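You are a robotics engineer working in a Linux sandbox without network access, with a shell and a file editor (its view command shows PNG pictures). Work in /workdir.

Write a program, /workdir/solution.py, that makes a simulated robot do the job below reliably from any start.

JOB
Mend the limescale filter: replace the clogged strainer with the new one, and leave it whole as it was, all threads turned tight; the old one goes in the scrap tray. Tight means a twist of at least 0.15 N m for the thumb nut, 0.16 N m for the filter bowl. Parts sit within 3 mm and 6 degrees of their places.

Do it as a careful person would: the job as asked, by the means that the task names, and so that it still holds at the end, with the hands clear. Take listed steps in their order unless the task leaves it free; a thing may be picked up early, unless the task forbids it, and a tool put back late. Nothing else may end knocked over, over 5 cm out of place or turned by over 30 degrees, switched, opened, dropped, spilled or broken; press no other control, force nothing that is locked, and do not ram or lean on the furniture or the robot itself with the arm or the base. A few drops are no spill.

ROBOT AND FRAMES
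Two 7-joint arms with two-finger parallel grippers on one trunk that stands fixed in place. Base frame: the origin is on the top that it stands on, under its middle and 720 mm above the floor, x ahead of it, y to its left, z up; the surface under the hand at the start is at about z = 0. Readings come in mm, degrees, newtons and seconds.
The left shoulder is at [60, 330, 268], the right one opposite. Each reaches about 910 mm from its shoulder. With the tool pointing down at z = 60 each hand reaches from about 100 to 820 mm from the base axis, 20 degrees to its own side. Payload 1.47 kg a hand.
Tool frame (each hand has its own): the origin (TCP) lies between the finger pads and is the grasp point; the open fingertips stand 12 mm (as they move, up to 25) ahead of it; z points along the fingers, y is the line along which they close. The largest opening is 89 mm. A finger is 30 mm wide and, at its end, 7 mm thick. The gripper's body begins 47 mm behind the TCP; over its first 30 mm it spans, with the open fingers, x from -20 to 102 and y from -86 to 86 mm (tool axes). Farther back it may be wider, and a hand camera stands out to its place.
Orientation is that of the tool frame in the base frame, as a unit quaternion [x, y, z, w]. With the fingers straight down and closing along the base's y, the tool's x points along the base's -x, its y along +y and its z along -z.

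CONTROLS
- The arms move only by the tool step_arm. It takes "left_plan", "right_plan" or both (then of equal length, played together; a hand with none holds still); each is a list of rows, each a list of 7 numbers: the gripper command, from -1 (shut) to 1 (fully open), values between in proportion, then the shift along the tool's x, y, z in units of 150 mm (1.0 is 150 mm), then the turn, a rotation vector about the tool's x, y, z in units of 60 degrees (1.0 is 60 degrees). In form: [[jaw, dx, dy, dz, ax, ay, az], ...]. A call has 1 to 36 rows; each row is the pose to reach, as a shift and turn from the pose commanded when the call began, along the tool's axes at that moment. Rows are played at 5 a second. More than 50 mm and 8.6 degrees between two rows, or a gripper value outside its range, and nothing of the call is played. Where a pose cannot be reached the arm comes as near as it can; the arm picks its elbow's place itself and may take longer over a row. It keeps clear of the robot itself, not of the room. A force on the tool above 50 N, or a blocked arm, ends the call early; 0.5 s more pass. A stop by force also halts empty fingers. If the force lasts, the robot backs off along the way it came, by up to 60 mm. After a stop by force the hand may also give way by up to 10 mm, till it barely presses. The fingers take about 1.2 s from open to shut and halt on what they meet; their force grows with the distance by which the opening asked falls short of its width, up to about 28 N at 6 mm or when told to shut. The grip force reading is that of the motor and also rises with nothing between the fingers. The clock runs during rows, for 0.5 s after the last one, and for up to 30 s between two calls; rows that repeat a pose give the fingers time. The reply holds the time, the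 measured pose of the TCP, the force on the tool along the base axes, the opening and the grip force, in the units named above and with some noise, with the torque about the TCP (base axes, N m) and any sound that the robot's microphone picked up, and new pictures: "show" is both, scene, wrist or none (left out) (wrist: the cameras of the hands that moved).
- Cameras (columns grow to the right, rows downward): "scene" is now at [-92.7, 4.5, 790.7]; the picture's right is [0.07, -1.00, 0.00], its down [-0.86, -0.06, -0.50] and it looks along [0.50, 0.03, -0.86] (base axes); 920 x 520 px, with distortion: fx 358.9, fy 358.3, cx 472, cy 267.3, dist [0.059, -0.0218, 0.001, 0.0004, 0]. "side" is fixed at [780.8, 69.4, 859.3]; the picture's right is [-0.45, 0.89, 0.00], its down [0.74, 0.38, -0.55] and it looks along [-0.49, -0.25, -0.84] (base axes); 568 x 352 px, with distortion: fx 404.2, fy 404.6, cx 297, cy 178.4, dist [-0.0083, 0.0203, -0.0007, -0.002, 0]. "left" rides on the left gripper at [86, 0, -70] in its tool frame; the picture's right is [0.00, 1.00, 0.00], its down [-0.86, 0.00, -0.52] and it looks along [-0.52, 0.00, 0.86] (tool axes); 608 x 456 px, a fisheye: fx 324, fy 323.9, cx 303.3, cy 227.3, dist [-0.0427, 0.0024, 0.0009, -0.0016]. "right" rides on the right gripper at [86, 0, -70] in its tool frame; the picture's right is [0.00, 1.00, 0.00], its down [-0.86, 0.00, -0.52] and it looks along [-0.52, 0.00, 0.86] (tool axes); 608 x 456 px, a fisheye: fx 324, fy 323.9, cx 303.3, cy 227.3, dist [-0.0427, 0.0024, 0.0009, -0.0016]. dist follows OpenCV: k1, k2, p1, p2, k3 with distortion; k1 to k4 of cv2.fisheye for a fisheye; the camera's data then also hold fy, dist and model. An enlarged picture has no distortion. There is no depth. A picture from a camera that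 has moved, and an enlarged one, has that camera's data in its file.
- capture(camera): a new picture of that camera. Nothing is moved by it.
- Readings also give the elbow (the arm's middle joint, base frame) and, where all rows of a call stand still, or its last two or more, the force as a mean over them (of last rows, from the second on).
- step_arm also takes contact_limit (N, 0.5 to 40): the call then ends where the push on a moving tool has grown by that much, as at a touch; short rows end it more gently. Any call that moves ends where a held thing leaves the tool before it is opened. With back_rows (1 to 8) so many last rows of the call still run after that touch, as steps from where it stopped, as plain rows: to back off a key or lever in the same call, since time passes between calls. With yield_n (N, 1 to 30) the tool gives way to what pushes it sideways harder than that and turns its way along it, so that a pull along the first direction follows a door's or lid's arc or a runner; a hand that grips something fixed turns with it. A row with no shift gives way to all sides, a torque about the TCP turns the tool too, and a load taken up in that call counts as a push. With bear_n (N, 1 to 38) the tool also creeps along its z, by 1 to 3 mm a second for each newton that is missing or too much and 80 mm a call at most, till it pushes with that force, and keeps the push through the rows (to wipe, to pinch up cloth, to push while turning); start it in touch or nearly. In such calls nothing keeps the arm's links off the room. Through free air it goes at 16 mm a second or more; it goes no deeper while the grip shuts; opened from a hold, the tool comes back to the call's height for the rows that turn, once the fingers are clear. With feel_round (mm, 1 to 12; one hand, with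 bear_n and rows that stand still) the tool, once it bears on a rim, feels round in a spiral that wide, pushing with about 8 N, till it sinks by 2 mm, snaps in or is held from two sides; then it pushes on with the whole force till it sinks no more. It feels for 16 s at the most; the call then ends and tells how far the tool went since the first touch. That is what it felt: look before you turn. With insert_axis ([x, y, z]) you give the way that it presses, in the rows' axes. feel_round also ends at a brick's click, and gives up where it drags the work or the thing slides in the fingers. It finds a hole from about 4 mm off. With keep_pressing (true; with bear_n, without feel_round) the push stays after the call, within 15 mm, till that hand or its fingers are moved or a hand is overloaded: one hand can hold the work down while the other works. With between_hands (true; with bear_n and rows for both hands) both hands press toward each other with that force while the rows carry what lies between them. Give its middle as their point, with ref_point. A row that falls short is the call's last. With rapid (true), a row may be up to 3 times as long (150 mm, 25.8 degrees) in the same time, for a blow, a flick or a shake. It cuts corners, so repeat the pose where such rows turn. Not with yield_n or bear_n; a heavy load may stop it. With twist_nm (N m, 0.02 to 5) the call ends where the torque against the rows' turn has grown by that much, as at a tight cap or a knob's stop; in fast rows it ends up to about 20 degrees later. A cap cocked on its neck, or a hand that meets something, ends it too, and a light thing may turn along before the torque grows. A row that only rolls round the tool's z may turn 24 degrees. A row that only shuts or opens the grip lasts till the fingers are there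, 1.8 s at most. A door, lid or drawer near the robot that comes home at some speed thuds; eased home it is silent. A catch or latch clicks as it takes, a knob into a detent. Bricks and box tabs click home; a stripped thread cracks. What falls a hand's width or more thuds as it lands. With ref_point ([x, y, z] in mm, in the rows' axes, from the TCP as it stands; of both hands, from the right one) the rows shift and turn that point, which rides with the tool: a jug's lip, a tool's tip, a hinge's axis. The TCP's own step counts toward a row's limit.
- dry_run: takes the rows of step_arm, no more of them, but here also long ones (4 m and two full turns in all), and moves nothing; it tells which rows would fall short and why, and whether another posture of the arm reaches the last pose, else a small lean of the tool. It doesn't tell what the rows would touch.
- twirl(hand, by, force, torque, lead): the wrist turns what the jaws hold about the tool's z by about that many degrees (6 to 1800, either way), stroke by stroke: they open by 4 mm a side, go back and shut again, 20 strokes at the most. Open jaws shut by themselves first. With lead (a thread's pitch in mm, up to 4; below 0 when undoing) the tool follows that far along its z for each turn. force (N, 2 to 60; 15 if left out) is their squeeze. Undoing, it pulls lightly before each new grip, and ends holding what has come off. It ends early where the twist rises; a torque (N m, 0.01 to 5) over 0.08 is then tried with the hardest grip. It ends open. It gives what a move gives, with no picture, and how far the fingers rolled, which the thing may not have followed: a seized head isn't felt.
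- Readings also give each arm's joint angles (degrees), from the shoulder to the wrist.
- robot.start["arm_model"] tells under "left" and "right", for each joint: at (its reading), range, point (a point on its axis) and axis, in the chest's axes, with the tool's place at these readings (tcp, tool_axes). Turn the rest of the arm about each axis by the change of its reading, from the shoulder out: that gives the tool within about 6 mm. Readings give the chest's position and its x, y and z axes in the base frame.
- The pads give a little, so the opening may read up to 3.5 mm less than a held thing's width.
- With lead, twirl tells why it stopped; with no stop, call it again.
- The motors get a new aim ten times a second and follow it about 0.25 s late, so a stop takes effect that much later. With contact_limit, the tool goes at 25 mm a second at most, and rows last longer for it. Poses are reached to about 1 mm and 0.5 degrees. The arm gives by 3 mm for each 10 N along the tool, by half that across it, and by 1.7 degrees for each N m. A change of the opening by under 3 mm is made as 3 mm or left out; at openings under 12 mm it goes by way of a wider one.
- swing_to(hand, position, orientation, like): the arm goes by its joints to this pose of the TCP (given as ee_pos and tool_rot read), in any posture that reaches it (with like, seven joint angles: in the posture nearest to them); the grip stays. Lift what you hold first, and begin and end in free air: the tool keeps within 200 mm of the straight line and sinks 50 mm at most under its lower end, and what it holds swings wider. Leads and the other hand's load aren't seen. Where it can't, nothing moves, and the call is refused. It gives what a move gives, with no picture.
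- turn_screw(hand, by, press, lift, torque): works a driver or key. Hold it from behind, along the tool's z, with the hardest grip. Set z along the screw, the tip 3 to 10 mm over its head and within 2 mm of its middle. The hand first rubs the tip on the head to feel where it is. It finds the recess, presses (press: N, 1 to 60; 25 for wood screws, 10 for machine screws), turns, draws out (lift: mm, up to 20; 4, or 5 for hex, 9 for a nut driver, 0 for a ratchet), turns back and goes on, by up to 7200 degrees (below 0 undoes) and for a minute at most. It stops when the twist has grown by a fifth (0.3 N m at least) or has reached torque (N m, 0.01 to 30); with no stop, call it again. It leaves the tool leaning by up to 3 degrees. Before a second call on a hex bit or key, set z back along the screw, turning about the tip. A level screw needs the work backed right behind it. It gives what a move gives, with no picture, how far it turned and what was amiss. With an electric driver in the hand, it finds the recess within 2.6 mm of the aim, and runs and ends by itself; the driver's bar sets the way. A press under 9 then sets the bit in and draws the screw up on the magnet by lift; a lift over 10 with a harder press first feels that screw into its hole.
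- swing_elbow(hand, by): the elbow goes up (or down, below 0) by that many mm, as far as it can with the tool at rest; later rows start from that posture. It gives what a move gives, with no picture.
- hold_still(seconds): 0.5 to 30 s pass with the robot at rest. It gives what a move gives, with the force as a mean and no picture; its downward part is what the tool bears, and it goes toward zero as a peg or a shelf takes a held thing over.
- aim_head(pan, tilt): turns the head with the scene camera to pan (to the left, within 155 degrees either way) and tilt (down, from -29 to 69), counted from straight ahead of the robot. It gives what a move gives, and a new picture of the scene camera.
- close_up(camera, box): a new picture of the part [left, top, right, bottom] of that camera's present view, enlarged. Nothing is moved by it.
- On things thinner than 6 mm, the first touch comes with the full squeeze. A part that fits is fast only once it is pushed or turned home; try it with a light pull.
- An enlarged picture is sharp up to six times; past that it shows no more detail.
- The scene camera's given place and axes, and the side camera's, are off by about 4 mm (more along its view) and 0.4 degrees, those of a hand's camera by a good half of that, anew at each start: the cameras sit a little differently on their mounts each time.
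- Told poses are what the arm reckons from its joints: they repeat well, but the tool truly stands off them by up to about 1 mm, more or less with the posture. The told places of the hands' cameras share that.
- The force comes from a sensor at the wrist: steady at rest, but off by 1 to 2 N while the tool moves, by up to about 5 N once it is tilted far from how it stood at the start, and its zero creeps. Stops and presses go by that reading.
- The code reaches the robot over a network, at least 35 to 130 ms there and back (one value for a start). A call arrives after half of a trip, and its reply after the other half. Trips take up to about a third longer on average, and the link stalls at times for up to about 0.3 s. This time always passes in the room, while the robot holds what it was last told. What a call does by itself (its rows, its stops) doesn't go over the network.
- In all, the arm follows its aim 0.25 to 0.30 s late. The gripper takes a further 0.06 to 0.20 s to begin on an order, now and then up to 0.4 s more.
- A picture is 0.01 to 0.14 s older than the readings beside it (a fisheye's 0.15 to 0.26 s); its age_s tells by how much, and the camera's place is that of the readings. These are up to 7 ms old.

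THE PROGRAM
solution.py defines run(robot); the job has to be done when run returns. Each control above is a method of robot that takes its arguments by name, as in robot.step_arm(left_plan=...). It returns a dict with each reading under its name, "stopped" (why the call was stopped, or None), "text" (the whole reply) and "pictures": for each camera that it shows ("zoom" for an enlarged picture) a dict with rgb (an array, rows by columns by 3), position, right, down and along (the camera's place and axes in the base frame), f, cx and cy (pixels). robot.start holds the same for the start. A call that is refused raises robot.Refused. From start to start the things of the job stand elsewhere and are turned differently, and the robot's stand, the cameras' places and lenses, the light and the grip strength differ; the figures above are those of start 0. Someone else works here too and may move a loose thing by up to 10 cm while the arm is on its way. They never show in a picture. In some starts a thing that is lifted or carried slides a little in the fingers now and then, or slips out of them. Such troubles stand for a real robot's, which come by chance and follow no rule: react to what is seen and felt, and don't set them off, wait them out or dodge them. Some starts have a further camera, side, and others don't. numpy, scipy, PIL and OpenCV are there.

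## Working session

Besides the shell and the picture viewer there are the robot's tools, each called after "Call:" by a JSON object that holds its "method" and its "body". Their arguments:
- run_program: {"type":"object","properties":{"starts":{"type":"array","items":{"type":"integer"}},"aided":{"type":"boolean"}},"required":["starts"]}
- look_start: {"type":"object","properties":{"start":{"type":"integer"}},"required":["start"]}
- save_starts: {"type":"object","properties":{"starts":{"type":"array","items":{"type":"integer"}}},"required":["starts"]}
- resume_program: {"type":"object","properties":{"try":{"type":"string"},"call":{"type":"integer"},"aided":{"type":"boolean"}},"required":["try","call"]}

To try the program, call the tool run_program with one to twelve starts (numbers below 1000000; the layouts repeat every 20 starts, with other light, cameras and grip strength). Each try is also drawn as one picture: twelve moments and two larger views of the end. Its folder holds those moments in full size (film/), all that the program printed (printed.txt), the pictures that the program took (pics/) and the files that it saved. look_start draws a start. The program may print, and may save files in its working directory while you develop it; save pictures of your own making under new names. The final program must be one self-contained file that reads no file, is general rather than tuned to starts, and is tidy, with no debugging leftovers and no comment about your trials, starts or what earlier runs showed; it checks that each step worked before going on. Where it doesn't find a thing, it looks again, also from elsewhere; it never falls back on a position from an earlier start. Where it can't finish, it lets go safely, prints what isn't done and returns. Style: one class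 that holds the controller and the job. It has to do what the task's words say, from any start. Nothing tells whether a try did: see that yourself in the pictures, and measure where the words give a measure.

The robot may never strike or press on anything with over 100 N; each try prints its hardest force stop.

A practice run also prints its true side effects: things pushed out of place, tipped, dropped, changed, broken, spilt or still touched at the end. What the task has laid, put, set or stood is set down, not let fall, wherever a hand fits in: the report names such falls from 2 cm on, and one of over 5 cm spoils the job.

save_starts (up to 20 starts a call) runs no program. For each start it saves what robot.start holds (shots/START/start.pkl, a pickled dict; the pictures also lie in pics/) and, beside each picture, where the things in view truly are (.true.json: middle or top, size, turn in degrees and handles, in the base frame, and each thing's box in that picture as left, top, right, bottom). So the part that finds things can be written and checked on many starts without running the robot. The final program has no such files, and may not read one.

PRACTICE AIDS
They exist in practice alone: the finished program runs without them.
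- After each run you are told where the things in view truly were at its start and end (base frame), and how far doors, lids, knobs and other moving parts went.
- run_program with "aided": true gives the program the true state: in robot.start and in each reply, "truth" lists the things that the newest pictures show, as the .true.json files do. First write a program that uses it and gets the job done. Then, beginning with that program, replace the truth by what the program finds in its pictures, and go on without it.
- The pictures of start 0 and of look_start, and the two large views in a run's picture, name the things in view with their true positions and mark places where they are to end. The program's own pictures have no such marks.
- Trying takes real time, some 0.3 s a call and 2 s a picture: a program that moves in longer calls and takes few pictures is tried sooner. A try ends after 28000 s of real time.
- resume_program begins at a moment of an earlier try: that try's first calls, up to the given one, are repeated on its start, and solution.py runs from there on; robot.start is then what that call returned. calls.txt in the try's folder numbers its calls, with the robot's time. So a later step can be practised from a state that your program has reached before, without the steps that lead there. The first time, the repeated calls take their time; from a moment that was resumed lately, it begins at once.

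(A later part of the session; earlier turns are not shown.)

```bash
cd /workdir; cat > /tmp/list.py <<'E'
import json,pickle,glob,sys
for s in map(int,sys.argv[1:]):
    th={}
    for f in glob.glob(f'shots/{s}/pics/*.true.json'):
        for t in json.load(open(f))['things']: th[t['name']]=t
    st=pickle.load(open(f'shots/{s}/start.pkl','rb'))
    print('==',s,list(st['pictures']),st['left_ee_pos'],st['right_ee_pos'],st['chest position'],st['head pan, tilt'],st['pictures']['scene']['position'])
    for n,t in th.items():
        print('   ',n,t.get('centre',t.get('top')),t.get('size'),t.get('yaw'),t.get('foot_top_z'))
E
python3 /tmp/list.py $(seq 0 19)
```

```text
== 0 ['scene', 'right', 'left', 'side'] [316.3, 47.0, 368.3] [457.8, -419.7, 329.5] [0.0, -0.1, 268.0] [3.8, 59.9] [-92.7   4.5 790.7]
    filter head [406.0, -92.0, 60.0] [130.0, 100.0, 120.0] -91.0 [0.0, 120.0]
    new strainer [365.0, 209.0, 16.0] [43.0, 43.0, 22.0] -69.0 [5.0, 27.0]
    spacer disc [406.0, -92.0, 60.0] [44.0, 44.0, 8.0] -91.0 [56.0, 64.0]
    carbon cartridge [406.0, -92.0, 75.0] [43.0, 43.0, 22.0] -91.0 [64.0, 86.0]
    softener cartridge [406.0, -92.0, 97.0] [43.0, 43.0, 22.0] -91.0 [86.0, 108.0]
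    thumb nut [406.0, -92.0, 114.0] [29.0, 29.0, 12.0] -91.0 [108.0, 120.0]
    filter bowl [406.0, -92.0, 84.0] [60.0, 60.0, 116.0] -91.0 [26.0, 142.0]
    clogged strainer [406.0, -92.0, 45.0] [43.0, 43.0, 22.0] -91.0 [34.0, 56.0]
    filter scrap tray [339.0, -243.0, 5.0] [112.0, 112.0] -90.0 None
    scrap tray [339.0, -243.0, 13.0] [120.0, 120.0, 26.0] -90.0 [0.0, 26.0]
    spares tray [365.0, 209.0, 8.0] [110.0, 110.0, 16.0] -69.0 [0.0, 16.0]
    limescale filter leaflet [610.0, 1.0, 133.0] [420.0, 193.0, 265.0] -89.0 [0.0, 265.0]
    wet flannel [497.0, -730.0, 55.0] None None None
== 1 ['scene', 'right', 'left', 'side'] [395.6, 359.3, 281.4] [460.0, -54.6, 349.3] [-0.0, 0.2, 268.0] [2.7, 64.3] [-97.9   2.9 785.7]
    filter head [245.0, 148.0, 60.0] [130.0, 100.0, 120.0] -108.0 [0.0, 120.0]
    new strainer [244.0, 305.0, 16.0] [43.0, 43.0, 22.0] -90.0 [5.0, 27.0]
    spacer disc [245.0, 148.0, 60.0] [44.0, 44.0, 8.0] -108.0 [56.0, 64.0]
    carbon cartridge [245.0, 148.0, 75.0] [43.0, 43.0, 22.0] -108.0 [64.0, 86.0]
    softener cartridge [245.0, 148.0, 97.0] [43.0, 43.0, 22.0] -108.0 [86.0, 108.0]
    thumb nut [245.0, 148.0, 114.0] [29.0, 29.0, 12.0] -108.0 [108.0, 120.0]
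    filter bowl [245.0, 148.0, 84.0] [60.0, 60.0, 116.0] -108.0 [26.0, 142.0]
    clogged strainer [245.0, 148.0, 45.0] [43.0, 43.0, 22.0] -108.0 [34.0, 56.0]
    filter scrap tray [253.0, -143.0, 5.0] [112.0, 112.0] -90.0 None
    limescale filter leaflet [526.0, 110.0, 133.0] [420.0, 193.0, 265.0] -90.0 [0.0, 265.0]
    spares tray [244.0, 305.0, 8.0] [110.0, 110.0, 16.0] -90.0 [0.0, 16.0]
    scrap tray [253.0, -143.0, 13.0] [120.0, 120.0, 26.0] -90.0 [0.0, 26.0]
== 2 ['scene', 'right', 'left', 'side'] [317.0, 44.5, 368.3] [665.4, -329.5, 216.1] [-0.4, 0.0, 268.0] [-36.2, 68.8] [-114.5  -33.3  781. ]
    filter head [357.0, -98.0, 60.0] [130.0, 100.0, 120.0] -42.0 [0.0, 120.0]
    new strainer [161.0, 84.0, 16.0] [43.0, 43.0, 22.0] -33.0 [5.0, 27.0]
    spacer disc [357.0, -98.0, 60.0] [44.0, 44.0, 8.0] -42.0 [56.0, 64.0]
    carbon cartridge [357.0, -98.0, 75.0] [43.0, 43.0, 22.0] -42.0 [64.0, 86.0]
    softener cartridge [357.0, -98.0, 97.0] [43.0, 43.0, 22.0] -42.0 [86.0, 108.0]
    thumb nut [357.0, -98.0, 114.0] [29.0, 29.0, 12.0] -42.0 [108.0, 120.0]
    filter bowl [357.0, -98.0, 84.0] [60.0, 60.0, 116.0] -42.0 [26.0, 142.0]
    clogged strainer [357.0, -98.0, 45.0] [43.0, 43.0, 22.0] -42.0 [34.0, 56.0]
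    filter scrap tray [463.0, -213.0, 5.0] [112.0, 112.0] -55.0 None
    scrap tray [463.0, -213.0, 13.0] [120.0, 120.0, 26.0] -55.0 [0.0, 26.0]
    wet flannel [903.0, -483.0, 55.0] None None None
    limescale filter leaflet [483.0, 106.0, 133.0] [420.0, 193.0, 265.0] -49.0 [0.0, 265.0]
    spares tray [161.0, 84.0, 8.0] [110.0, 110.0, 16.0] -33.0 [0.0, 16.0]
    damp guest towel [724.0, -721.0, 55.0] None None None
== 3 ['scene', 'right', 'left', 'side'] [388.1, 48.2, 283.6] [434.0, -330.1, 284.5] [-0.0, 0.0, 268.0] [-2.9, 62.3] [-94.9  -3.3 786.4]
    filter head [373.0, -113.0, 60.0] [130.0, 100.0, 120.0] -32.0 [0.0, 120.0]
    new strainer [167.0, 43.0, 16.0] [43.0, 43.0, 22.0] -31.0 [5.0, 27.0]
    spacer disc [373.0, -113.0, 60.0] [44.0, 44.0, 8.0] -32.0 [56.0, 64.0]
    carbon cartridge [373.0, -113.0, 75.0] [43.0, 43.0, 22.0] -32.0 [64.0, 86.0]
    softener cartridge [373.0, -113.0, 97.0] [43.0, 43.0, 22.0] -32.0 [86.0, 108.0]
    thumb nut [373.0, -113.0, 114.0] [29.0, 29.0, 12.0] -32.0 [108.0, 120.0]
    filter bowl [373.0, -113.0, 84.0] [60.0, 60.0, 116.0] -32.0 [26.0, 142.0]
    clogged strainer [373.0, -113.0, 45.0] [43.0, 43.0, 22.0] -32.0 [34.0, 56.0]
    filter scrap tray [482.0, -275.0, 5.0] [112.0, 112.0] -45.0 None
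    limescale filter leaflet [513.0, 96.0, 133.0] [420.0, 193.0, 265.0] -47.0 [0.0, 265.0]
    scrap tray [482.0, -275.0, 13.0] [120.0, 120.0, 26.0] -45.0 [0.0, 26.0]
    spares tray [167.0, 43.0, 8.0] [110.0, 110.0, 16.0] -31.0 [0.0, 16.0]
== 4 ['scene', 'right', 'left', 'side'] [461.6, 32.8, 317.3] [665.1, -329.6, 216.0] [-0.1, -0.1, 268.0] [-32.9, 58.4] [-101.9  -37.5  792.4]
    filter head [365.0, -114.0, 60.0] [130.0, 100.0, 120.0] -62.0 [0.0, 120.0]
    new strainer [205.0, 36.0, 16.0] [43.0, 43.0, 22.0] -72.0 [5.0, 27.0]
    spacer disc [365.0, -114.0, 60.0] [44.0, 44.0, 8.0] -62.0 [56.0, 64.0]
    carbon cartridge [365.0, -114.0, 75.0] [43.0, 43.0, 22.0] -62.0 [64.0, 86.0]
    softener cartridge [365.0, -114.0, 97.0] [43.0, 43.0, 22.0] -62.0 [86.0, 108.0]
    thumb nut [365.0, -114.0, 114.0] [29.0, 29.0, 12.0] -62.0 [108.0, 120.0]
    filter bowl [365.0, -114.0, 84.0] [60.0, 60.0, 116.0] -62.0 [26.0, 142.0]
    clogged strainer [365.0, -114.0, 45.0] [43.0, 43.0, 22.0] -62.0 [34.0, 56.0]
    filter scrap tray [491.0, -279.0, 5.0] [112.0, 112.0] -45.0 None
    limescale filter leaflet [519.0, 81.0, 133.0] [420.0, 193.0, 265.0] -42.0 [0.0, 265.0]
    scrap tray [491.0, -279.0, 13.0] [120.0, 120.0, 26.0] -45.0 [0.0, 26.0]
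    wet flannel [939.0, -519.0, 55.0] None None None
    spares tray [205.0, 36.0, 8.0] [110.0, 110.0, 16.0] -72.0 [0.0, 16.0]
== 5 ['scene', 'right', 'left', 'side'] [430.4, 476.5, 306.5] [528.0, 2.0, 287.1] [0.0, -0.0, 268.0] [16.1, 63.0] [-98.8  17.7 787.1]
    filter head [214.0, 126.0, 60.0] [130.0, 100.0, 120.0] -78.0 [0.0, 120.0]
    new strainer [255.0, 308.0, 16.0] [43.0, 43.0, 22.0] -71.0 [5.0, 27.0]
    spacer disc [214.0, 126.0, 60.0] [44.0, 44.0, 8.0] -78.0 [56.0, 64.0]
    carbon cartridge [214.0, 126.0, 75.0] [43.0, 43.0, 22.0] -78.0 [64.0, 86.0]
    softener cartridge [214.0, 126.0, 97.0] [43.0, 43.0, 22.0] -78.0 [86.0, 108.0]
    thumb nut [214.0, 126.0, 114.0] [29.0, 29.0, 12.0] -78.0 [108.0, 120.0]
    filter bowl [214.0, 126.0, 84.0] [60.0, 60.0, 116.0] -78.0 [26.0, 142.0]
    clogged strainer [214.0, 126.0, 45.0] [43.0, 43.0, 22.0] -78.0 [34.0, 56.0]
    filter scrap tray [279.0, -137.0, 5.0] [112.0, 112.0] -99.0 None
    limescale filter leaflet [519.0, 116.0, 133.0] [420.0, 193.0, 265.0] -88.0 [0.0, 265.0]
    spares tray [255.0, 308.0, 8.0] [110.0, 110.0, 16.0] -71.0 [0.0, 16.0]
    scrap tray [279.0, -137.0, 13.0] [120.0, 120.0, 26.0] -99.0 [0.0, 26.0]
== 6 ['scene', 'right', 'left', 'side'] [356.6, 294.8, 357.5] [462.5, -18.5, 352.2] [0.1, -0.0, 267.8] [15.8, 65.6] [-101.8   16.4  784.2]
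    filter head [233.0, 133.0, 60.0] [130.0, 100.0, 120.0] -97.0 [0.0, 120.0]
    new strainer [259.0, 298.0, 16.0] [43.0, 43.0, 22.0] -90.0 [5.0, 27.0]
    spacer disc [233.0, 133.0, 60.0] [44.0, 44.0, 8.0] -97.0 [56.0, 64.0]
    carbon cartridge [233.0, 133.0, 75.0] [43.0, 43.0, 22.0] -97.0 [64.0, 86.0]
    softener cartridge [233.0, 133.0, 97.0] [43.0, 43.0, 22.0] -97.0 [86.0, 108.0]
    thumb nut [233.0, 133.0, 114.0] [29.0, 29.0, 12.0] -97.0 [108.0, 120.0]
    filter bowl [233.0, 133.0, 84.0] [60.0, 60.0, 116.0] -97.0 [26.0, 142.0]
    clogged strainer [233.0, 133.0, 45.0] [43.0, 43.0, 22.0] -97.0 [34.0, 56.0]
    filter scrap tray [272.0, -168.0, 5.0] [112.0, 112.0] -106.0 None
    limescale filter leaflet [506.0, 104.0, 133.0] [420.0, 193.0, 265.0] -98.0 [0.0, 265.0]
    spares tray [259.0, 298.0, 8.0] [110.0, 110.0, 16.0] -90.0 [0.0, 16.0]
    scrap tray [272.0, -168.0, 13.0] [120.0, 120.0, 26.0] -106.0 [0.0, 26.0]
== 7 ['scene', 'right', 'left', 'side'] [379.0, 97.9, 316.2] [549.6, -329.8, 316.9] [0.1, 0.0, 268.2] [-16.8, 58.5] [-93.9 -20.  792.3]
    filter head [325.0, -34.0, 60.0] [130.0, 100.0, 120.0] -28.0 [0.0, 120.0]
    new strainer [169.0, 33.0, 16.0] [43.0, 43.0, 22.0] -42.0 [5.0, 27.0]
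    spacer disc [325.0, -34.0, 60.0] [44.0, 44.0, 8.0] -28.0 [56.0, 64.0]
    carbon cartridge [325.0, -34.0, 75.0] [43.0, 43.0, 22.0] -28.0 [64.0, 86.0]
    softener cartridge [325.0, -34.0, 97.0] [43.0, 43.0, 22.0] -28.0 [86.0, 108.0]
    thumb nut [325.0, -34.0, 114.0] [29.0, 29.0, 12.0] -28.0 [108.0, 120.0]
    filter bowl [325.0, -34.0, 84.0] [60.0, 60.0, 116.0] -28.0 [26.0, 142.0]
    clogged strainer [325.0, -34.0, 45.0] [43.0, 43.0, 22.0] -28.0 [34.0, 56.0]
    filter scrap tray [531.0, -280.0, 5.0] [112.0, 112.0] -51.0 None
    limescale filter leaflet [516.0, 93.0, 133.0] [420.0, 193.0, 265.0] -46.0 [0.0, 265.0]
    scrap tray [531.0, -280.0, 13.0] [120.0, 120.0, 26.0] -51.0 [0.0, 26.0]
    spares tray [169.0, 33.0, 8.0] [110.0, 110.0, 16.0] -42.0 [0.0, 16.0]
== 8 ['scene', 'right', 'left', 'side'] [326.9, 327.9, 368.6] [461.3, -38.5, 356.9] [-0.0, 0.1, 267.8] [6.7, 64.6] [-98.6   7.1 785.1]
    filter head [231.0, 139.0, 60.0] [130.0, 100.0, 120.0] -99.0 [0.0, 120.0]
    new strainer [261.0, 306.0, 16.0] [43.0, 43.0, 22.0] -93.0 [5.0, 27.0]
    spacer disc [231.0, 139.0, 60.0] [44.0, 44.0, 8.0] -99.0 [56.0, 64.0]
    carbon cartridge [231.0, 139.0, 75.0] [43.0, 43.0, 22.0] -99.0 [64.0, 86.0]
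    softener cartridge [231.0, 139.0, 97.0] [43.0, 43.0, 22.0] -99.0 [86.0, 108.0]
    thumb nut [231.0, 139.0, 114.0] [29.0, 29.0, 12.0] -99.0 [108.0, 120.0]
    filter bowl [231.0, 139.0, 84.0] [60.0, 60.0, 116.0] -99.0 [26.0, 142.0]
    clogged strainer [231.0, 139.0, 45.0] [43.0, 43.0, 22.0] -99.0 [34.0, 56.0]
    filter scrap tray [274.0, -155.0, 5.0] [112.0, 112.0] -101.0 None
    limescale filter leaflet [508.0, 77.0, 133.0] [420.0, 193.0, 265.0] -85.0 [0.0, 265.0]
    spares tray [261.0, 306.0, 8.0] [110.0, 110.0, 16.0] -93.0 [0.0, 16.0]
    scrap tray [274.0, -155.0, 13.0] [120.0, 120.0, 26.0] -101.0 [0.0, 26.0]
== 9 ['scene', 'right', 'left', 'side'] [399.1, 417.5, 324.7] [461.6, 34.2, 283.2] [0.1, 0.2, 267.9] [9.1, 65.5] [-100.1    9.5  784.4]
    filter head [217.0, 132.0, 60.0] [130.0, 100.0, 120.0] -128.0 [0.0, 120.0]
    new strainer [240.0, 322.0, 16.0] [43.0, 43.0, 22.0] -95.0 [5.0, 27.0]
    spacer disc [217.0, 132.0, 60.0] [44.0, 44.0, 8.0] -128.0 [56.0, 64.0]
    carbon cartridge [217.0, 132.0, 75.0] [43.0, 43.0, 22.0] -128.0 [64.0, 86.0]
    softener cartridge [217.0, 132.0, 97.0] [43.0, 43.0, 22.0] -128.0 [86.0, 108.0]
    thumb nut [217.0, 132.0, 114.0] [29.0, 29.0, 12.0] -128.0 [108.0, 120.0]
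    filter bowl [217.0, 132.0, 84.0] [60.0, 60.0, 116.0] -128.0 [26.0, 142.0]
    clogged strainer [217.0, 132.0, 45.0] [43.0, 43.0, 22.0] -128.0 [34.0, 56.0]
    filter scrap tray [267.0, -125.0, 5.0] [112.0, 112.0] -90.0 None
    limescale filter leaflet [507.0, 77.0, 133.0] [420.0, 193.0, 265.0] -97.0 [0.0, 265.0]
    spares tray [240.0, 322.0, 8.0] [110.0, 110.0, 16.0] -95.0 [0.0, 16.0]
    scrap tray [267.0, -125.0, 13.0] [120.0, 120.0, 26.0] -90.0 [0.0, 26.0]
== 10 ['scene', 'right', 'left', 'side'] [489.6, 29.6, 275.8] [433.6, -330.0, 275.5] [-0.2, -0.1, 268.1] [-3.9, 61.7] [-94.8  -4.4 788.5]
    filter head [295.0, -76.0, 60.0] [130.0, 100.0, 120.0] -68.0 [0.0, 120.0]
    new strainer [176.0, 53.0, 16.0] [43.0, 43.0, 22.0] -47.0 [5.0, 27.0]
    spacer disc [295.0, -76.0, 60.0] [44.0, 44.0, 8.0] -68.0 [56.0, 64.0]
    carbon cartridge [295.0, -76.0, 75.0] [43.0, 43.0, 22.0] -68.0 [64.0, 86.0]
    softener cartridge [295.0, -76.0, 97.0] [43.0, 43.0, 22.0] -68.0 [86.0, 108.0]
    thumb nut [295.0, -76.0, 114.0] [29.0, 29.0, 12.0] -68.0 [108.0, 120.0]
    filter bowl [295.0, -76.0, 84.0] [60.0, 60.0, 116.0] -68.0 [26.0, 142.0]
    clogged strainer [295.0, -76.0, 45.0] [43.0, 43.0, 22.0] -68.0 [34.0, 56.0]
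    filter scrap tray [488.0, -267.0, 5.0] [112.0, 112.0] -45.0 None
    limescale filter leaflet [508.0, 72.0, 133.0] [420.0, 193.0, 265.0] -50.0 [0.0, 265.0]
    scrap tray [488.0, -267.0, 13.0] [120.0, 120.0, 26.0] -45.0 [0.0, 26.0]
    spares tray [176.0, 53.0, 8.0] [110.0, 110.0, 16.0] -47.0 [0.0, 16.0]
== 11 ['scene', 'right', 'left', 'side'] [318.8, 27.9, 368.6] [383.7, -346.7, 365.0] [-0.0, -0.1, 268.0] [-4.6, 60.2] [-93.2  -5.4 790.2]
    filter head [313.0, -90.0, 60.0] [130.0, 100.0, 120.0] -56.0 [0.0, 120.0]
    new strainer [203.0, 18.0, 16.0] [43.0, 43.0, 22.0] -53.0 [5.0, 27.0]
    spacer disc [313.0, -90.0, 60.0] [44.0, 44.0, 8.0] -56.0 [56.0, 64.0]
    carbon cartridge [313.0, -90.0, 75.0] [43.0, 43.0, 22.0] -56.0 [64.0, 86.0]
    softener cartridge [313.0, -90.0, 97.0] [43.0, 43.0, 22.0] -56.0 [86.0, 108.0]
    thumb nut [313.0, -90.0, 114.0] [29.0, 29.0, 12.0] -56.0 [108.0, 120.0]
    filter bowl [313.0, -90.0, 84.0] [60.0, 60.0, 116.0] -56.0 [26.0, 142.0]
    clogged strainer [313.0, -90.0, 45.0] [43.0, 43.0, 22.0] -56.0 [34.0, 56.0]
    filter scrap tray [517.0, -272.0, 5.0] [112.0, 112.0] -41.0 None
    limescale filter leaflet [522.0, 65.0, 133.0] [420.0, 193.0, 265.0] -40.0 [0.0, 265.0]
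    spares tray [203.0, 18.0, 8.0] [110.0, 110.0, 16.0] -53.0 [0.0, 16.0]
    scrap tray [517.0, -272.0, 13.0] [120.0, 120.0, 26.0] -41.0 [0.0, 26.0]
== 12 ['scene', 'right', 'left', 'side'] [389.4, 44.8, 310.0] [418.5, -331.8, 266.9] [-0.0, -0.1, 268.0] [-15.0, 61.2] [-94.9 -17.4 786.2]
    filter head [381.0, -80.0, 60.0] [130.0, 100.0, 120.0] -69.0 [0.0, 120.0]
    new strainer [177.0, 67.0, 16.0] [43.0, 43.0, 22.0] -44.0 [5.0, 27.0]
    spacer disc [381.0, -80.0, 60.0] [44.0, 44.0, 8.0] -69.0 [56.0, 64.0]
    carbon cartridge [381.0, -80.0, 75.0] [43.0, 43.0, 22.0] -69.0 [64.0, 86.0]
    softener cartridge [381.0, -80.0, 97.0] [43.0, 43.0, 22.0] -69.0 [86.0, 108.0]
    thumb nut [381.0, -80.0, 114.0] [29.0, 29.0, 12.0] -69.0 [108.0, 120.0]
    filter bowl [381.0, -80.0, 84.0] [60.0, 60.0, 116.0] -69.0 [26.0, 142.0]
    clogged strainer [381.0, -80.0, 45.0] [43.0, 43.0, 22.0] -69.0 [34.0, 56.0]
    filter scrap tray [498.0, -253.0, 5.0] [112.0, 112.0] -41.0 None
    limescale filter leaflet [516.0, 79.0, 133.0] [420.0, 193.0, 265.0] -49.0 [0.0, 265.0]
    scrap tray [498.0, -253.0, 13.0] [120.0, 120.0, 26.0] -41.0 [0.0, 26.0]
    spares tray [177.0, 67.0, 8.0] [110.0, 110.0, 16.0] -44.0 [0.0, 16.0]
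== 13 ['scene', 'right', 'left', 'side'] [452.0, 484.0, 344.9] [501.4, -5.8, 264.7] [-0.3, 0.1, 268.0] [10.2, 65.0] [-99.7  10.9 784.9]
    filter head [215.0, 144.0, 60.0] [130.0, 100.0, 120.0] -100.0 [0.0, 120.0]
    new strainer [297.0, 338.0, 16.0] [43.0, 43.0, 22.0] -73.0 [5.0, 27.0]
    spacer disc [215.0, 144.0, 60.0] [44.0, 44.0, 8.0] -100.0 [56.0, 64.0]
    carbon cartridge [215.0, 144.0, 75.0] [43.0, 43.0, 22.0] -100.0 [64.0, 86.0]
    softener cartridge [215.0, 144.0, 97.0] [43.0, 43.0, 22.0] -100.0 [86.0, 108.0]
    thumb nut [215.0, 144.0, 114.0] [29.0, 29.0, 12.0] -100.0 [108.0, 120.0]
    filter bowl [215.0, 144.0, 84.0] [60.0, 60.0, 116.0] -100.0 [26.0, 142.0]
    clogged strainer [215.0, 144.0, 45.0] [43.0, 43.0, 22.0] -100.0 [34.0, 56.0]
    filter scrap tray [328.0, -106.0, 5.0] [112.0, 112.0] -98.0 None
    limescale filter leaflet [577.0, 164.0, 133.0] [420.0, 193.0, 265.0] -90.0 [0.0, 265.0]
    scrap tray [328.0, -106.0, 13.0] [120.0, 120.0, 26.0] -98.0 [0.0, 26.0]
    spares tray [297.0, 338.0, 8.0] [110.0, 110.0, 16.0] -73.0 [0.0, 16.0]
== 14 ['scene', 'right', 'left', 'side'] [368.9, 360.9, 368.4] [462.7, 3.5, 330.7] [0.1, -0.1, 268.1] [15.5, 62.7] [-98.3  17.2 787.4]
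    filter head [217.0, 125.0, 60.0] [130.0, 100.0, 120.0] -61.0 [0.0, 120.0]
    new strainer [261.0, 314.0, 16.0] [43.0, 43.0, 22.0] -90.0 [5.0, 27.0]
    spacer disc [217.0, 125.0, 60.0] [44.0, 44.0, 8.0] -61.0 [56.0, 64.0]
    carbon cartridge [217.0, 125.0, 75.0] [43.0, 43.0, 22.0] -61.0 [64.0, 86.0]
    softener cartridge [217.0, 125.0, 97.0] [43.0, 43.0, 22.0] -61.0 [86.0, 108.0]
    thumb nut [217.0, 125.0, 114.0] [29.0, 29.0, 12.0] -61.0 [108.0, 120.0]
    filter bowl [217.0, 125.0, 84.0] [60.0, 60.0, 116.0] -61.0 [26.0, 142.0]
    clogged strainer [217.0, 125.0, 45.0] [43.0, 43.0, 22.0] -61.0 [34.0, 56.0]
    filter scrap tray [278.0, -132.0, 5.0] [112.0, 112.0] -89.0 None
    limescale filter leaflet [521.0, 99.0, 133.0] [420.0, 193.0, 265.0] -86.0 [0.0, 265.0]
    spares tray [261.0, 314.0, 8.0] [110.0, 110.0, 16.0] -90.0 [0.0, 16.0]
    scrap tray [278.0, -132.0, 13.0] [120.0, 120.0, 26.0] -89.0 [0.0, 26.0]
== 15 ['scene', 'right', 'left', 'side'] [384.1, 76.0, 295.5] [360.6, -290.4, 356.0] [-0.2, -0.0, 267.8] [0.4, 56.2] [-8.850e+01  5.000e-01  7.952e+02]
    filter head [417.0, -71.0, 60.0] [130.0, 100.0, 120.0] -74.0 [0.0, 120.0]
    new strainer [377.0, 204.0, 16.0] [43.0, 43.0, 22.0] -88.0 [5.0, 27.0]
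    spacer disc [417.0, -71.0, 60.0] [44.0, 44.0, 8.0] -74.0 [56.0, 64.0]
    carbon cartridge [417.0, -71.0, 75.0] [43.0, 43.0, 22.0] -74.0 [64.0, 86.0]
    softener cartridge [417.0, -71.0, 97.0] [43.0, 43.0, 22.0] -74.0 [86.0, 108.0]
    thumb nut [417.0, -71.0, 114.0] [29.0, 29.0, 12.0] -74.0 [108.0, 120.0]
    filter bowl [417.0, -71.0, 84.0] [60.0, 60.0, 116.0] -74.0 [26.0, 142.0]
    clogged strainer [417.0, -71.0, 45.0] [43.0, 43.0, 22.0] -74.0 [34.0, 56.0]
    filter scrap tray [376.0, -242.0, 5.0] [112.0, 112.0] -86.0 None
    spares tray [377.0, 204.0, 8.0] [110.0, 110.0, 16.0] -88.0 [0.0, 16.0]
    limescale filter leaflet [617.0, -13.0, 133.0] [420.0, 193.0, 265.0] -94.0 [0.0, 265.0]
    scrap tray [376.0, -242.0, 13.0] [120.0, 120.0, 26.0] -86.0 [0.0, 26.0]
== 16 ['scene', 'right', 'left', 'side'] [383.7, 77.4, 320.4] [665.2, -329.9, 216.0] [0.0, -0.1, 268.1] [-11.9, 62.8] [-97.5 -13.2 787.2]
    filter head [346.0, -2.0, 60.0] [130.0, 100.0, 120.0] -46.0 [0.0, 120.0]
    new strainer [163.0, 52.0, 16.0] [43.0, 43.0, 22.0] -64.0 [5.0, 27.0]
    spacer disc [346.0, -2.0, 60.0] [44.0, 44.0, 8.0] -46.0 [56.0, 64.0]
    carbon cartridge [346.0, -2.0, 75.0] [43.0, 43.0, 22.0] -46.0 [64.0, 86.0]
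    softener cartridge [346.0, -2.0, 97.0] [43.0, 43.0, 22.0] -46.0 [86.0, 108.0]
    thumb nut [346.0, -2.0, 114.0] [29.0, 29.0, 12.0] -46.0 [108.0, 120.0]
    filter bowl [346.0, -2.0, 84.0] [60.0, 60.0, 116.0] -46.0 [26.0, 142.0]
    clogged strainer [346.0, -2.0, 45.0] [43.0, 43.0, 22.0] -46.0 [34.0, 56.0]
    filter scrap tray [456.0, -213.0, 5.0] [112.0, 112.0] -47.0 None
    limescale filter leaflet [490.0, 116.0, 133.0] [420.0, 193.0, 265.0] -46.0 [0.0, 265.0]
    scrap tray [456.0, -213.0, 13.0] [120.0, 120.0, 26.0] -47.0 [0.0, 26.0]
    wet flannel [903.0, -483.0, 55.0] None None None
    spares tray [163.0, 52.0, 8.0] [110.0, 110.0, 16.0] -64.0 [0.0, 16.0]
    damp guest towel [724.0, -721.0, 55.0] None None None
== 17 ['scene', 'right', 'left', 'side'] [316.5, 48.9, 368.3] [445.0, -359.3, 286.7] [-0.2, 0.1, 268.0] [-5.2, 56.7] [-89.3  -6.4 794.4]
    filter head [406.0, -51.0, 60.0] [130.0, 100.0, 120.0] -97.0 [0.0, 120.0]
    new strainer [354.0, 178.0, 16.0] [43.0, 43.0, 22.0] -102.0 [5.0, 27.0]
    spacer disc [406.0, -51.0, 60.0] [44.0, 44.0, 8.0] -97.0 [56.0, 64.0]
    carbon cartridge [406.0, -51.0, 75.0] [43.0, 43.0, 22.0] -97.0 [64.0, 86.0]
    softener cartridge [406.0, -51.0, 97.0] [43.0, 43.0, 22.0] -97.0 [86.0, 108.0]
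    thumb nut [406.0, -51.0, 114.0] [29.0, 29.0, 12.0] -97.0 [108.0, 120.0]
    filter bowl [406.0, -51.0, 84.0] [60.0, 60.0, 116.0] -97.0 [26.0, 142.0]
    clogged strainer [406.0, -51.0, 45.0] [43.0, 43.0, 22.0] -97.0 [34.0, 56.0]
    filter scrap tray [360.0, -227.0, 5.0] [112.0, 112.0] -86.0 None
    scrap tray [360.0, -227.0, 13.0] [120.0, 120.0, 26.0] -86.0 [0.0, 26.0]
    spares tray [354.0, 178.0, 8.0] [110.0, 110.0, 16.0] -102.0 [0.0, 16.0]
    limescale filter leaflet [635.0, -20.0, 133.0] [420.0, 193.0, 265.0] -91.0 [0.0, 265.0]
    wet flannel [497.0, -730.0, 55.0] None None None
== 18 ['scene', 'right', 'left', 'side'] [317.6, 43.2, 368.1] [664.9, -330.0, 215.9] [-0.1, -0.1, 268.1] [-12.3, 59.7] [-94.  -14.4 790.8]
    filter head [386.0, -102.0, 60.0] [130.0, 100.0, 120.0] -15.0 [0.0, 120.0]
    new strainer [205.0, 28.0, 16.0] [43.0, 43.0, 22.0] -17.0 [5.0, 27.0]
    spacer disc [386.0, -102.0, 60.0] [44.0, 44.0, 8.0] -15.0 [56.0, 64.0]
    carbon cartridge [386.0, -102.0, 75.0] [43.0, 43.0, 22.0] -15.0 [64.0, 86.0]
    softener cartridge [386.0, -102.0, 97.0] [43.0, 43.0, 22.0] -15.0 [86.0, 108.0]
    thumb nut [386.0, -102.0, 114.0] [29.0, 29.0, 12.0] -15.0 [108.0, 120.0]
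    filter bowl [386.0, -102.0, 84.0] [60.0, 60.0, 116.0] -15.0 [26.0, 142.0]
    clogged strainer [386.0, -102.0, 45.0] [43.0, 43.0, 22.0] -15.0 [34.0, 56.0]
    filter scrap tray [529.0, -282.0, 5.0] [112.0, 112.0] -54.0 None
    scrap tray [529.0, -282.0, 13.0] [120.0, 120.0, 26.0] -54.0 [0.0, 26.0]
    limescale filter leaflet [508.0, 96.0, 133.0] [420.0, 193.0, 265.0] -47.0 [0.0, 265.0]
    wet flannel [939.0, -519.0, 55.0] None None None
    spares tray [205.0, 28.0, 8.0] [110.0, 110.0, 16.0] -17.0 [0.0, 16.0]
== 19 ['scene', 'right', 'left', 'side'] [462.7, 29.1, 311.3] [364.8, -284.6, 340.8] [0.0, -0.0, 267.9] [10.9, 61.7] [-95.9  12.3 788.5]
    filter head [301.0, -77.0, 60.0] [130.0, 100.0, 120.0] -52.0 [0.0, 120.0]
    new strainer [261.0, 171.0, 16.0] [43.0, 43.0, 22.0] -97.0 [5.0, 27.0]
    spacer disc [301.0, -77.0, 60.0] [44.0, 44.0, 8.0] -52.0 [56.0, 64.0]
    carbon cartridge [301.0, -77.0, 75.0] [43.0, 43.0, 22.0] -52.0 [64.0, 86.0]
    softener cartridge [301.0, -77.0, 97.0] [43.0, 43.0, 22.0] -52.0 [86.0, 108.0]
    thumb nut [301.0, -77.0, 114.0] [29.0, 29.0, 12.0] -52.0 [108.0, 120.0]
    filter bowl [301.0, -77.0, 84.0] [60.0, 60.0, 116.0] -52.0 [26.0, 142.0]
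    clogged strainer [301.0, -77.0, 45.0] [43.0, 43.0, 22.0] -52.0 [34.0, 56.0]
    filter scrap tray [278.0, -269.0, 5.0] [112.0, 112.0] -86.0 None
    limescale filter leaflet [514.0, 21.0, 133.0] [420.0, 193.0, 265.0] -85.0 [0.0, 265.0]
    scrap tray [278.0, -269.0, 13.0] [120.0, 120.0, 26.0] -86.0 [0.0, 26.0]
    spares tray [261.0, 171.0, 8.0] [110.0, 110.0, 16.0] -97.0 [0.0, 16.0]
```

```bash
cd /workdir; mkdir -p v; python3 -c "
import cv2,numpy as np
for k in range(2):
    ims=[cv2.resize(cv2.imread(f'shots/{s}/pics/000_scene.png')[40:400,200:760],None,fx=0.9,fy=0.9) for s in range(10*k,10*k+10)]
    for i,im in enumerate(ims): cv2.putText(im,str(10*k+i),(5,25),0,1,(0,0,255),2)
    ims+= [ims[0]*0]*2
    cv2.imwrite(f'v/sc{k}.png',np.vstack([np.hstack(ims[i:i+3]) for i in range(0,12,3)]))
"
```

```text
(no output)
```

View /workdir/v/sc0.png

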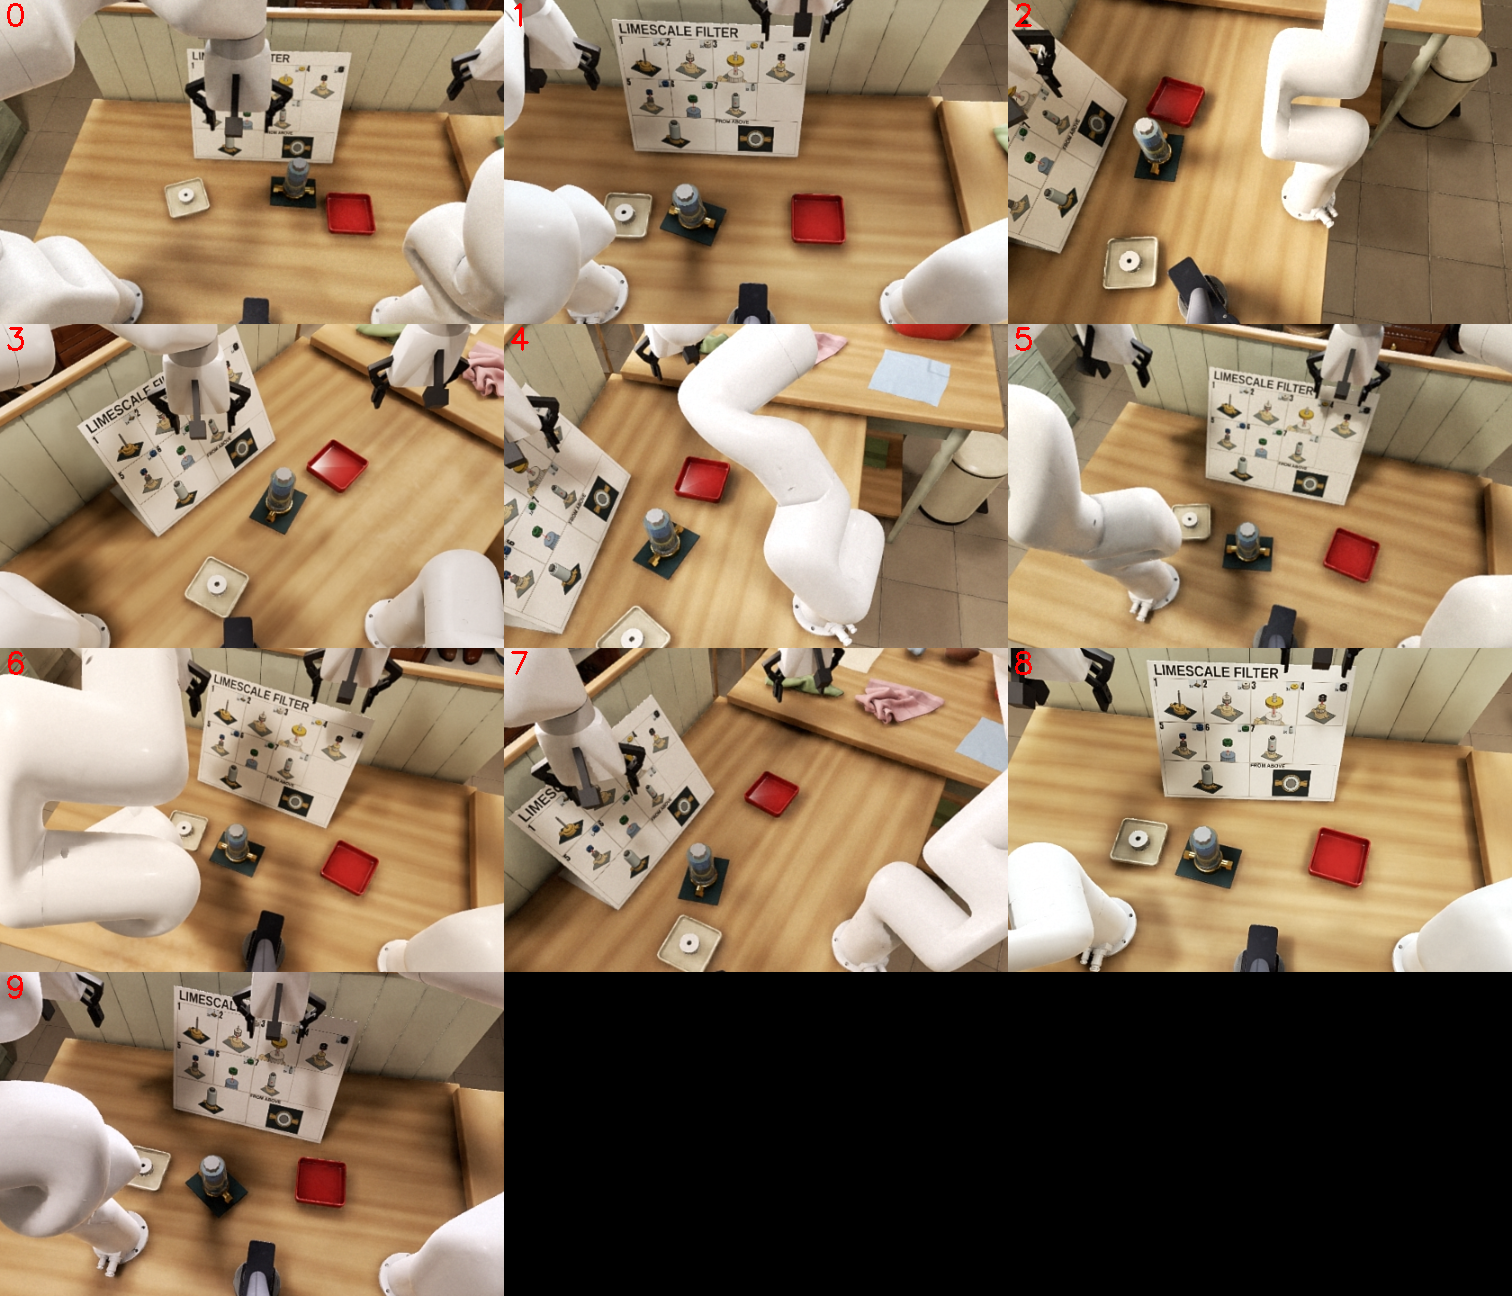

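View /workdir/v/sc1.png

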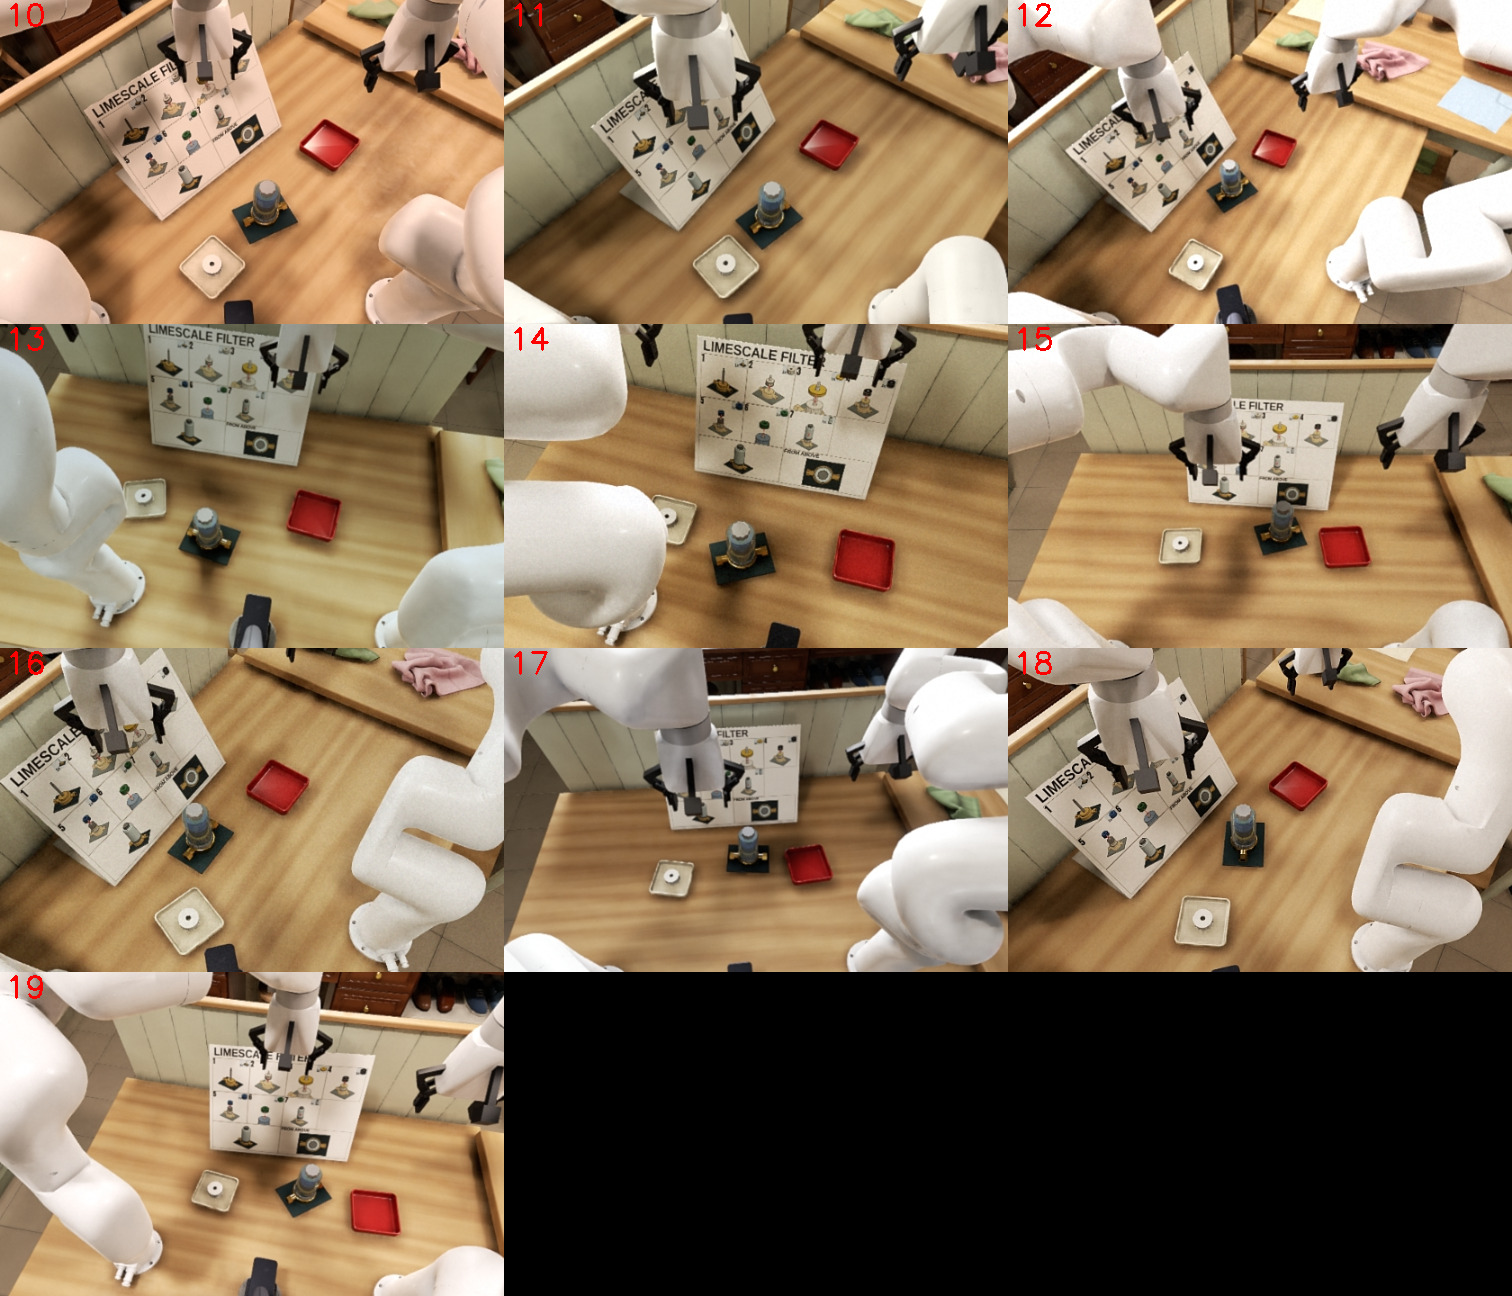

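```bash
cd /workdir; python3 -c "
import json
for c in ['scene','side']:
  for t in json.load(open(f'shots/8/pics/000_{c}.true.json'))['things']: print(c,t['name'],t.get('box'))
"
cat > solution.py <<'E'
import numpy as np
def run(robot):
    r=robot.capture(camera='scene')
    print(r['text']); print(r.keys()); print(r['truth'])
    th={t['name']:t for t in (r['truth']['things'] if isinstance(r['truth'],dict) and 'things' in r['truth'] else r['truth'])}
    b=th['limescale filter leaflet']['box']
    r=robot.close_up(camera='scene',box=b)
    print(r['text'],{k:v for k,v in r['pictures']['zoom'].items() if k!='rgb'},r['pictures']['zoom']['rgb'].shape)
    w=(b[2]-b[0])//2;h=(b[3]-b[1])//2
    for i in range(2):
        for j in range(2):
            robot.close_up(camera='scene',box=[b[0]+i*w,b[1]+j*h-10*j,b[0]+i*w+w,b[1]+j*h+h])
    for n in ['filter bowl','new strainer']:
        b=th[n]['box']
        cx=(b[0]+b[2])//2;cy=(b[1]+b[3])//2
        r=robot.close_up(camera='scene',box=[cx-45,cy-45,cx+45,cy+45])
        print(r['text'],{k:v for k,v in r['pictures']['zoom'].items() if k!='rgb'},r['pictures']['zoom']['rgb'].shape)
E
```

```text
scene filter head [385, 249, 460, 307]
scene new strainer [334, 243, 357, 266]
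scene spacer disc [409, 261, 432, 277]
scene carbon cartridge [409, 262, 431, 275]
scene softener cartridge [407, 249, 430, 271]
scene thumb nut [411, 255, 425, 262]
scene filter bowl [401, 237, 437, 287]
scene clogged strainer [412, 269, 433, 282]
scene filter scrap tray None
scene limescale filter leaflet [354, 54, 587, 211]
scene spares tray [313, 229, 378, 283]
scene scrap tray [532, 239, 603, 307]
side filter head [294, 224, 382, 286]
side new strainer [399, 288, 428, 318]
side spacer disc [327, 226, 352, 239]
side carbon cartridge [328, 220, 353, 236]
side softener cartridge [328, 203, 353, 227]
side thumb nut [333, 203, 349, 213]
side filter bowl [322, 187, 358, 255]
side clogged strainer [327, 234, 351, 248]
side filter scrap tray None
side limescale filter leaflet [30, 168, 353, 362]
side spares tray [367, 270, 458, 347]
side scrap tray [171, 172, 248, 227]
```

Call:
{"method": "run_program", "body": {"starts": [8], "aided": true}}

```text
start 8: the program crashed; ended at 0 s after 1 calls; force stops 0; side effects: none; picture: runs/002_start8/film.png
truly, at the start (base frame, mm): filter head middle [231.0, 139.0, 60.0], turned -99.0 degrees; new strainer middle [261.0, 306.0, 16.0], turned -93.0 degrees; spacer disc middle [231.0, 139.0, 60.0], turned -99.0 degrees; carbon cartridge middle [231.0, 139.0, 75.0], turned -99.0 degrees; softener cartridge middle [231.0, 139.0, 97.0], turned -99.0 degrees; thumb nut middle [231.0, 139.0, 114.0], turned -99.0 degrees; filter bowl middle [231.0, 139.0, 84.0], turned -99.0 degrees; clogged strainer middle [231.0, 139.0, 45.0], turned -99.0 degrees; filter scrap tray top [274.0, -155.0, 5.0], turned -101.0 degrees; limescale filter leaflet middle [508.0, 77.0, 133.0], turned -85.0 degrees; spares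 tray middle [261.0, 306.0, 8.0], turned -93.0 degrees; scrap tray middle [274.0, -155.0, 13.0], turned -101.0 degrees
truly, at the end (base frame, mm): filter head middle [231.0, 139.0, 60.0], turned -99.0 degrees; new strainer middle [261.0, 306.0, 16.0], turned -93.0 degrees; spacer disc middle [231.0, 139.0, 60.0], turned -99.0 degrees; carbon cartridge middle [231.0, 139.0, 75.0], turned -99.0 degrees; softener cartridge middle [231.0, 139.0, 97.0], turned -99.0 degrees; thumb nut middle [231.0, 139.0, 114.0], turned -99.0 degrees; filter bowl middle [231.0, 139.0, 84.0], turned -99.0 degrees; clogged strainer middle [231.0, 139.0, 45.0], turned -99.0 degrees; filter scrap tray top [274.0, -155.0, 5.0], turned -101.0 degrees; limescale filter leaflet middle [508.0, 77.0, 133.0], turned -85.0 degrees; spares tray middle [261.0, 306.0, 8.0], turned -93.0 degrees; scrap tray middle [274.0, -155.0, 13.0], turned -101.0 degrees
taken
dict_keys(['stopped', 'text', 'taken', 'truth', 'pictures'])
[{'name': 'filter head', 'centre': [231.0, 139.0, 60.0], 'size': [130.0, 100.0, 120.0], 'yaw': -99.0, 'tilt': 0, 'foot_top_z': [0.0, 120.0]}, {'name': 'new strainer', 'centre': [261.0, 306.0, 16.0], 'size': [43.0, 43.0, 22.0], 'yaw': -93.0, 'tilt': 0, 'foot_top_z': [5.0, 27.0]}, {'name': 'spacer disc', 'centre': [231.0, 139.0, 60.0], 'size': [44.0, 44.0, 8.0], 'yaw': -99.0, 'tilt': 0, 'foot_top_z': [56.0, 64.0]}, {'name': 'carbon cartridge', 'centre': [231.0, 139.0, 75.0], 'size': [43.0, 43.0, 22.0], 'yaw': -99.0, 'tilt': 0, 'foot_top_z': [64.0, 86.0]}, {'name': 'softener cartridge', 'centre': [231.0, 139.0, 97.0], 'size': [43.0, 43.0, 22.0], 'yaw': -99.0, 'tilt': 0, 'foot_top_z': [86.0, 108.0]}, {'name': 'thumb nut', 'centre': [231.0, 139.0, 114.0], 'size': [29.0, 29.0, 12.0], 'yaw':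 -99.0, 'tilt': 0, 'foot_top_z': [108.0, 120.0]}, {'name': 'filter bowl', 'centre': [231.0, 139.0, 84.0], 'size': [60.0, 60.0, 116.0], 'yaw': -99.0, 'tilt': 0, 'foot_top_z': [26.0, 142.0]}, {'name': 'clogged strainer', 'centre': [231.0, 139.0, 45.0], 'size': [43.0, 43.0, 22.0], 'yaw': -99.0, 'tilt': 0, 'foot_top_z': [34.0, 56.0]}, {'name': 'filter scrap tray', 'top': [274.0, -155.0, 5.0], 'size': [112.0, 112.0], 'yaw': -101.0}, {'name': 'limescale filter leaflet', 'centre': [508.0, 77.0, 133.0], 'size': [420.0, 193.0, 265.0], 'yaw': -85.0, 'tilt': 0, 'foot_top_z': [0.0, 265.0]}, {'name': 'spares tray', 'centre': [261.0, 306.0, 8.0], 'size': [110.0, 110.0, 16.0], 'yaw': -93.0, 'tilt': 0, 'foot_top_z': [0.0, 16.0]}, {'name': 'scrap tray', 'centre': [274.0, -155.0, 13.0], 'size': [120.0, 120.0, 26.0], 'yaw': -101.0, 'tilt': 0, 'foot_top_z': [0.0, 26.0]}]
Traceback (most recent call last):
  File "solution.py", line 6, in run
    b=th['limescale filter leaflet']['box']
      ~~~~~~~~~~~~~~~~~~~~~~~~~~~~~~^^^^^^^
KeyError: 'box'
```

```bash
cd /workdir; cat > solution.py <<'E'
import numpy as np
def run(robot):
    b=[354, 54, 587, 211]
    r=robot.close_up(camera='scene',box=b)
    print(r['text'],{k:v for k,v in r['pictures']['zoom'].items() if k!='rgb'},r['pictures']['zoom']['rgb'].shape)
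    w=(b[2]-b[0])//2;h=(b[3]-b[1])//2
    for i in range(2):
        for j in range(2):
            robot.close_up(camera='scene',box=[b[0]+i*w,b[1]+j*h-10*j,b[0]+i*w+w,b[1]+j*h+h])
    for b in [[401, 237, 437, 287],[334, 243, 357, 266]]:
        cx=(b[0]+b[2])//2;cy=(b[1]+b[3])//2
        r=robot.close_up(camera='scene',box=[cx-45,cy-45,cx+45,cy+45])
        print(r['text'],{k:v for k,v in r['pictures']['zoom'].items() if k!='rgb'},r['pictures']['zoom']['rgb'].shape)
    r=robot.close_up(camera='side',box=[280,175,400,295])
E
```

```text
(no output)
```

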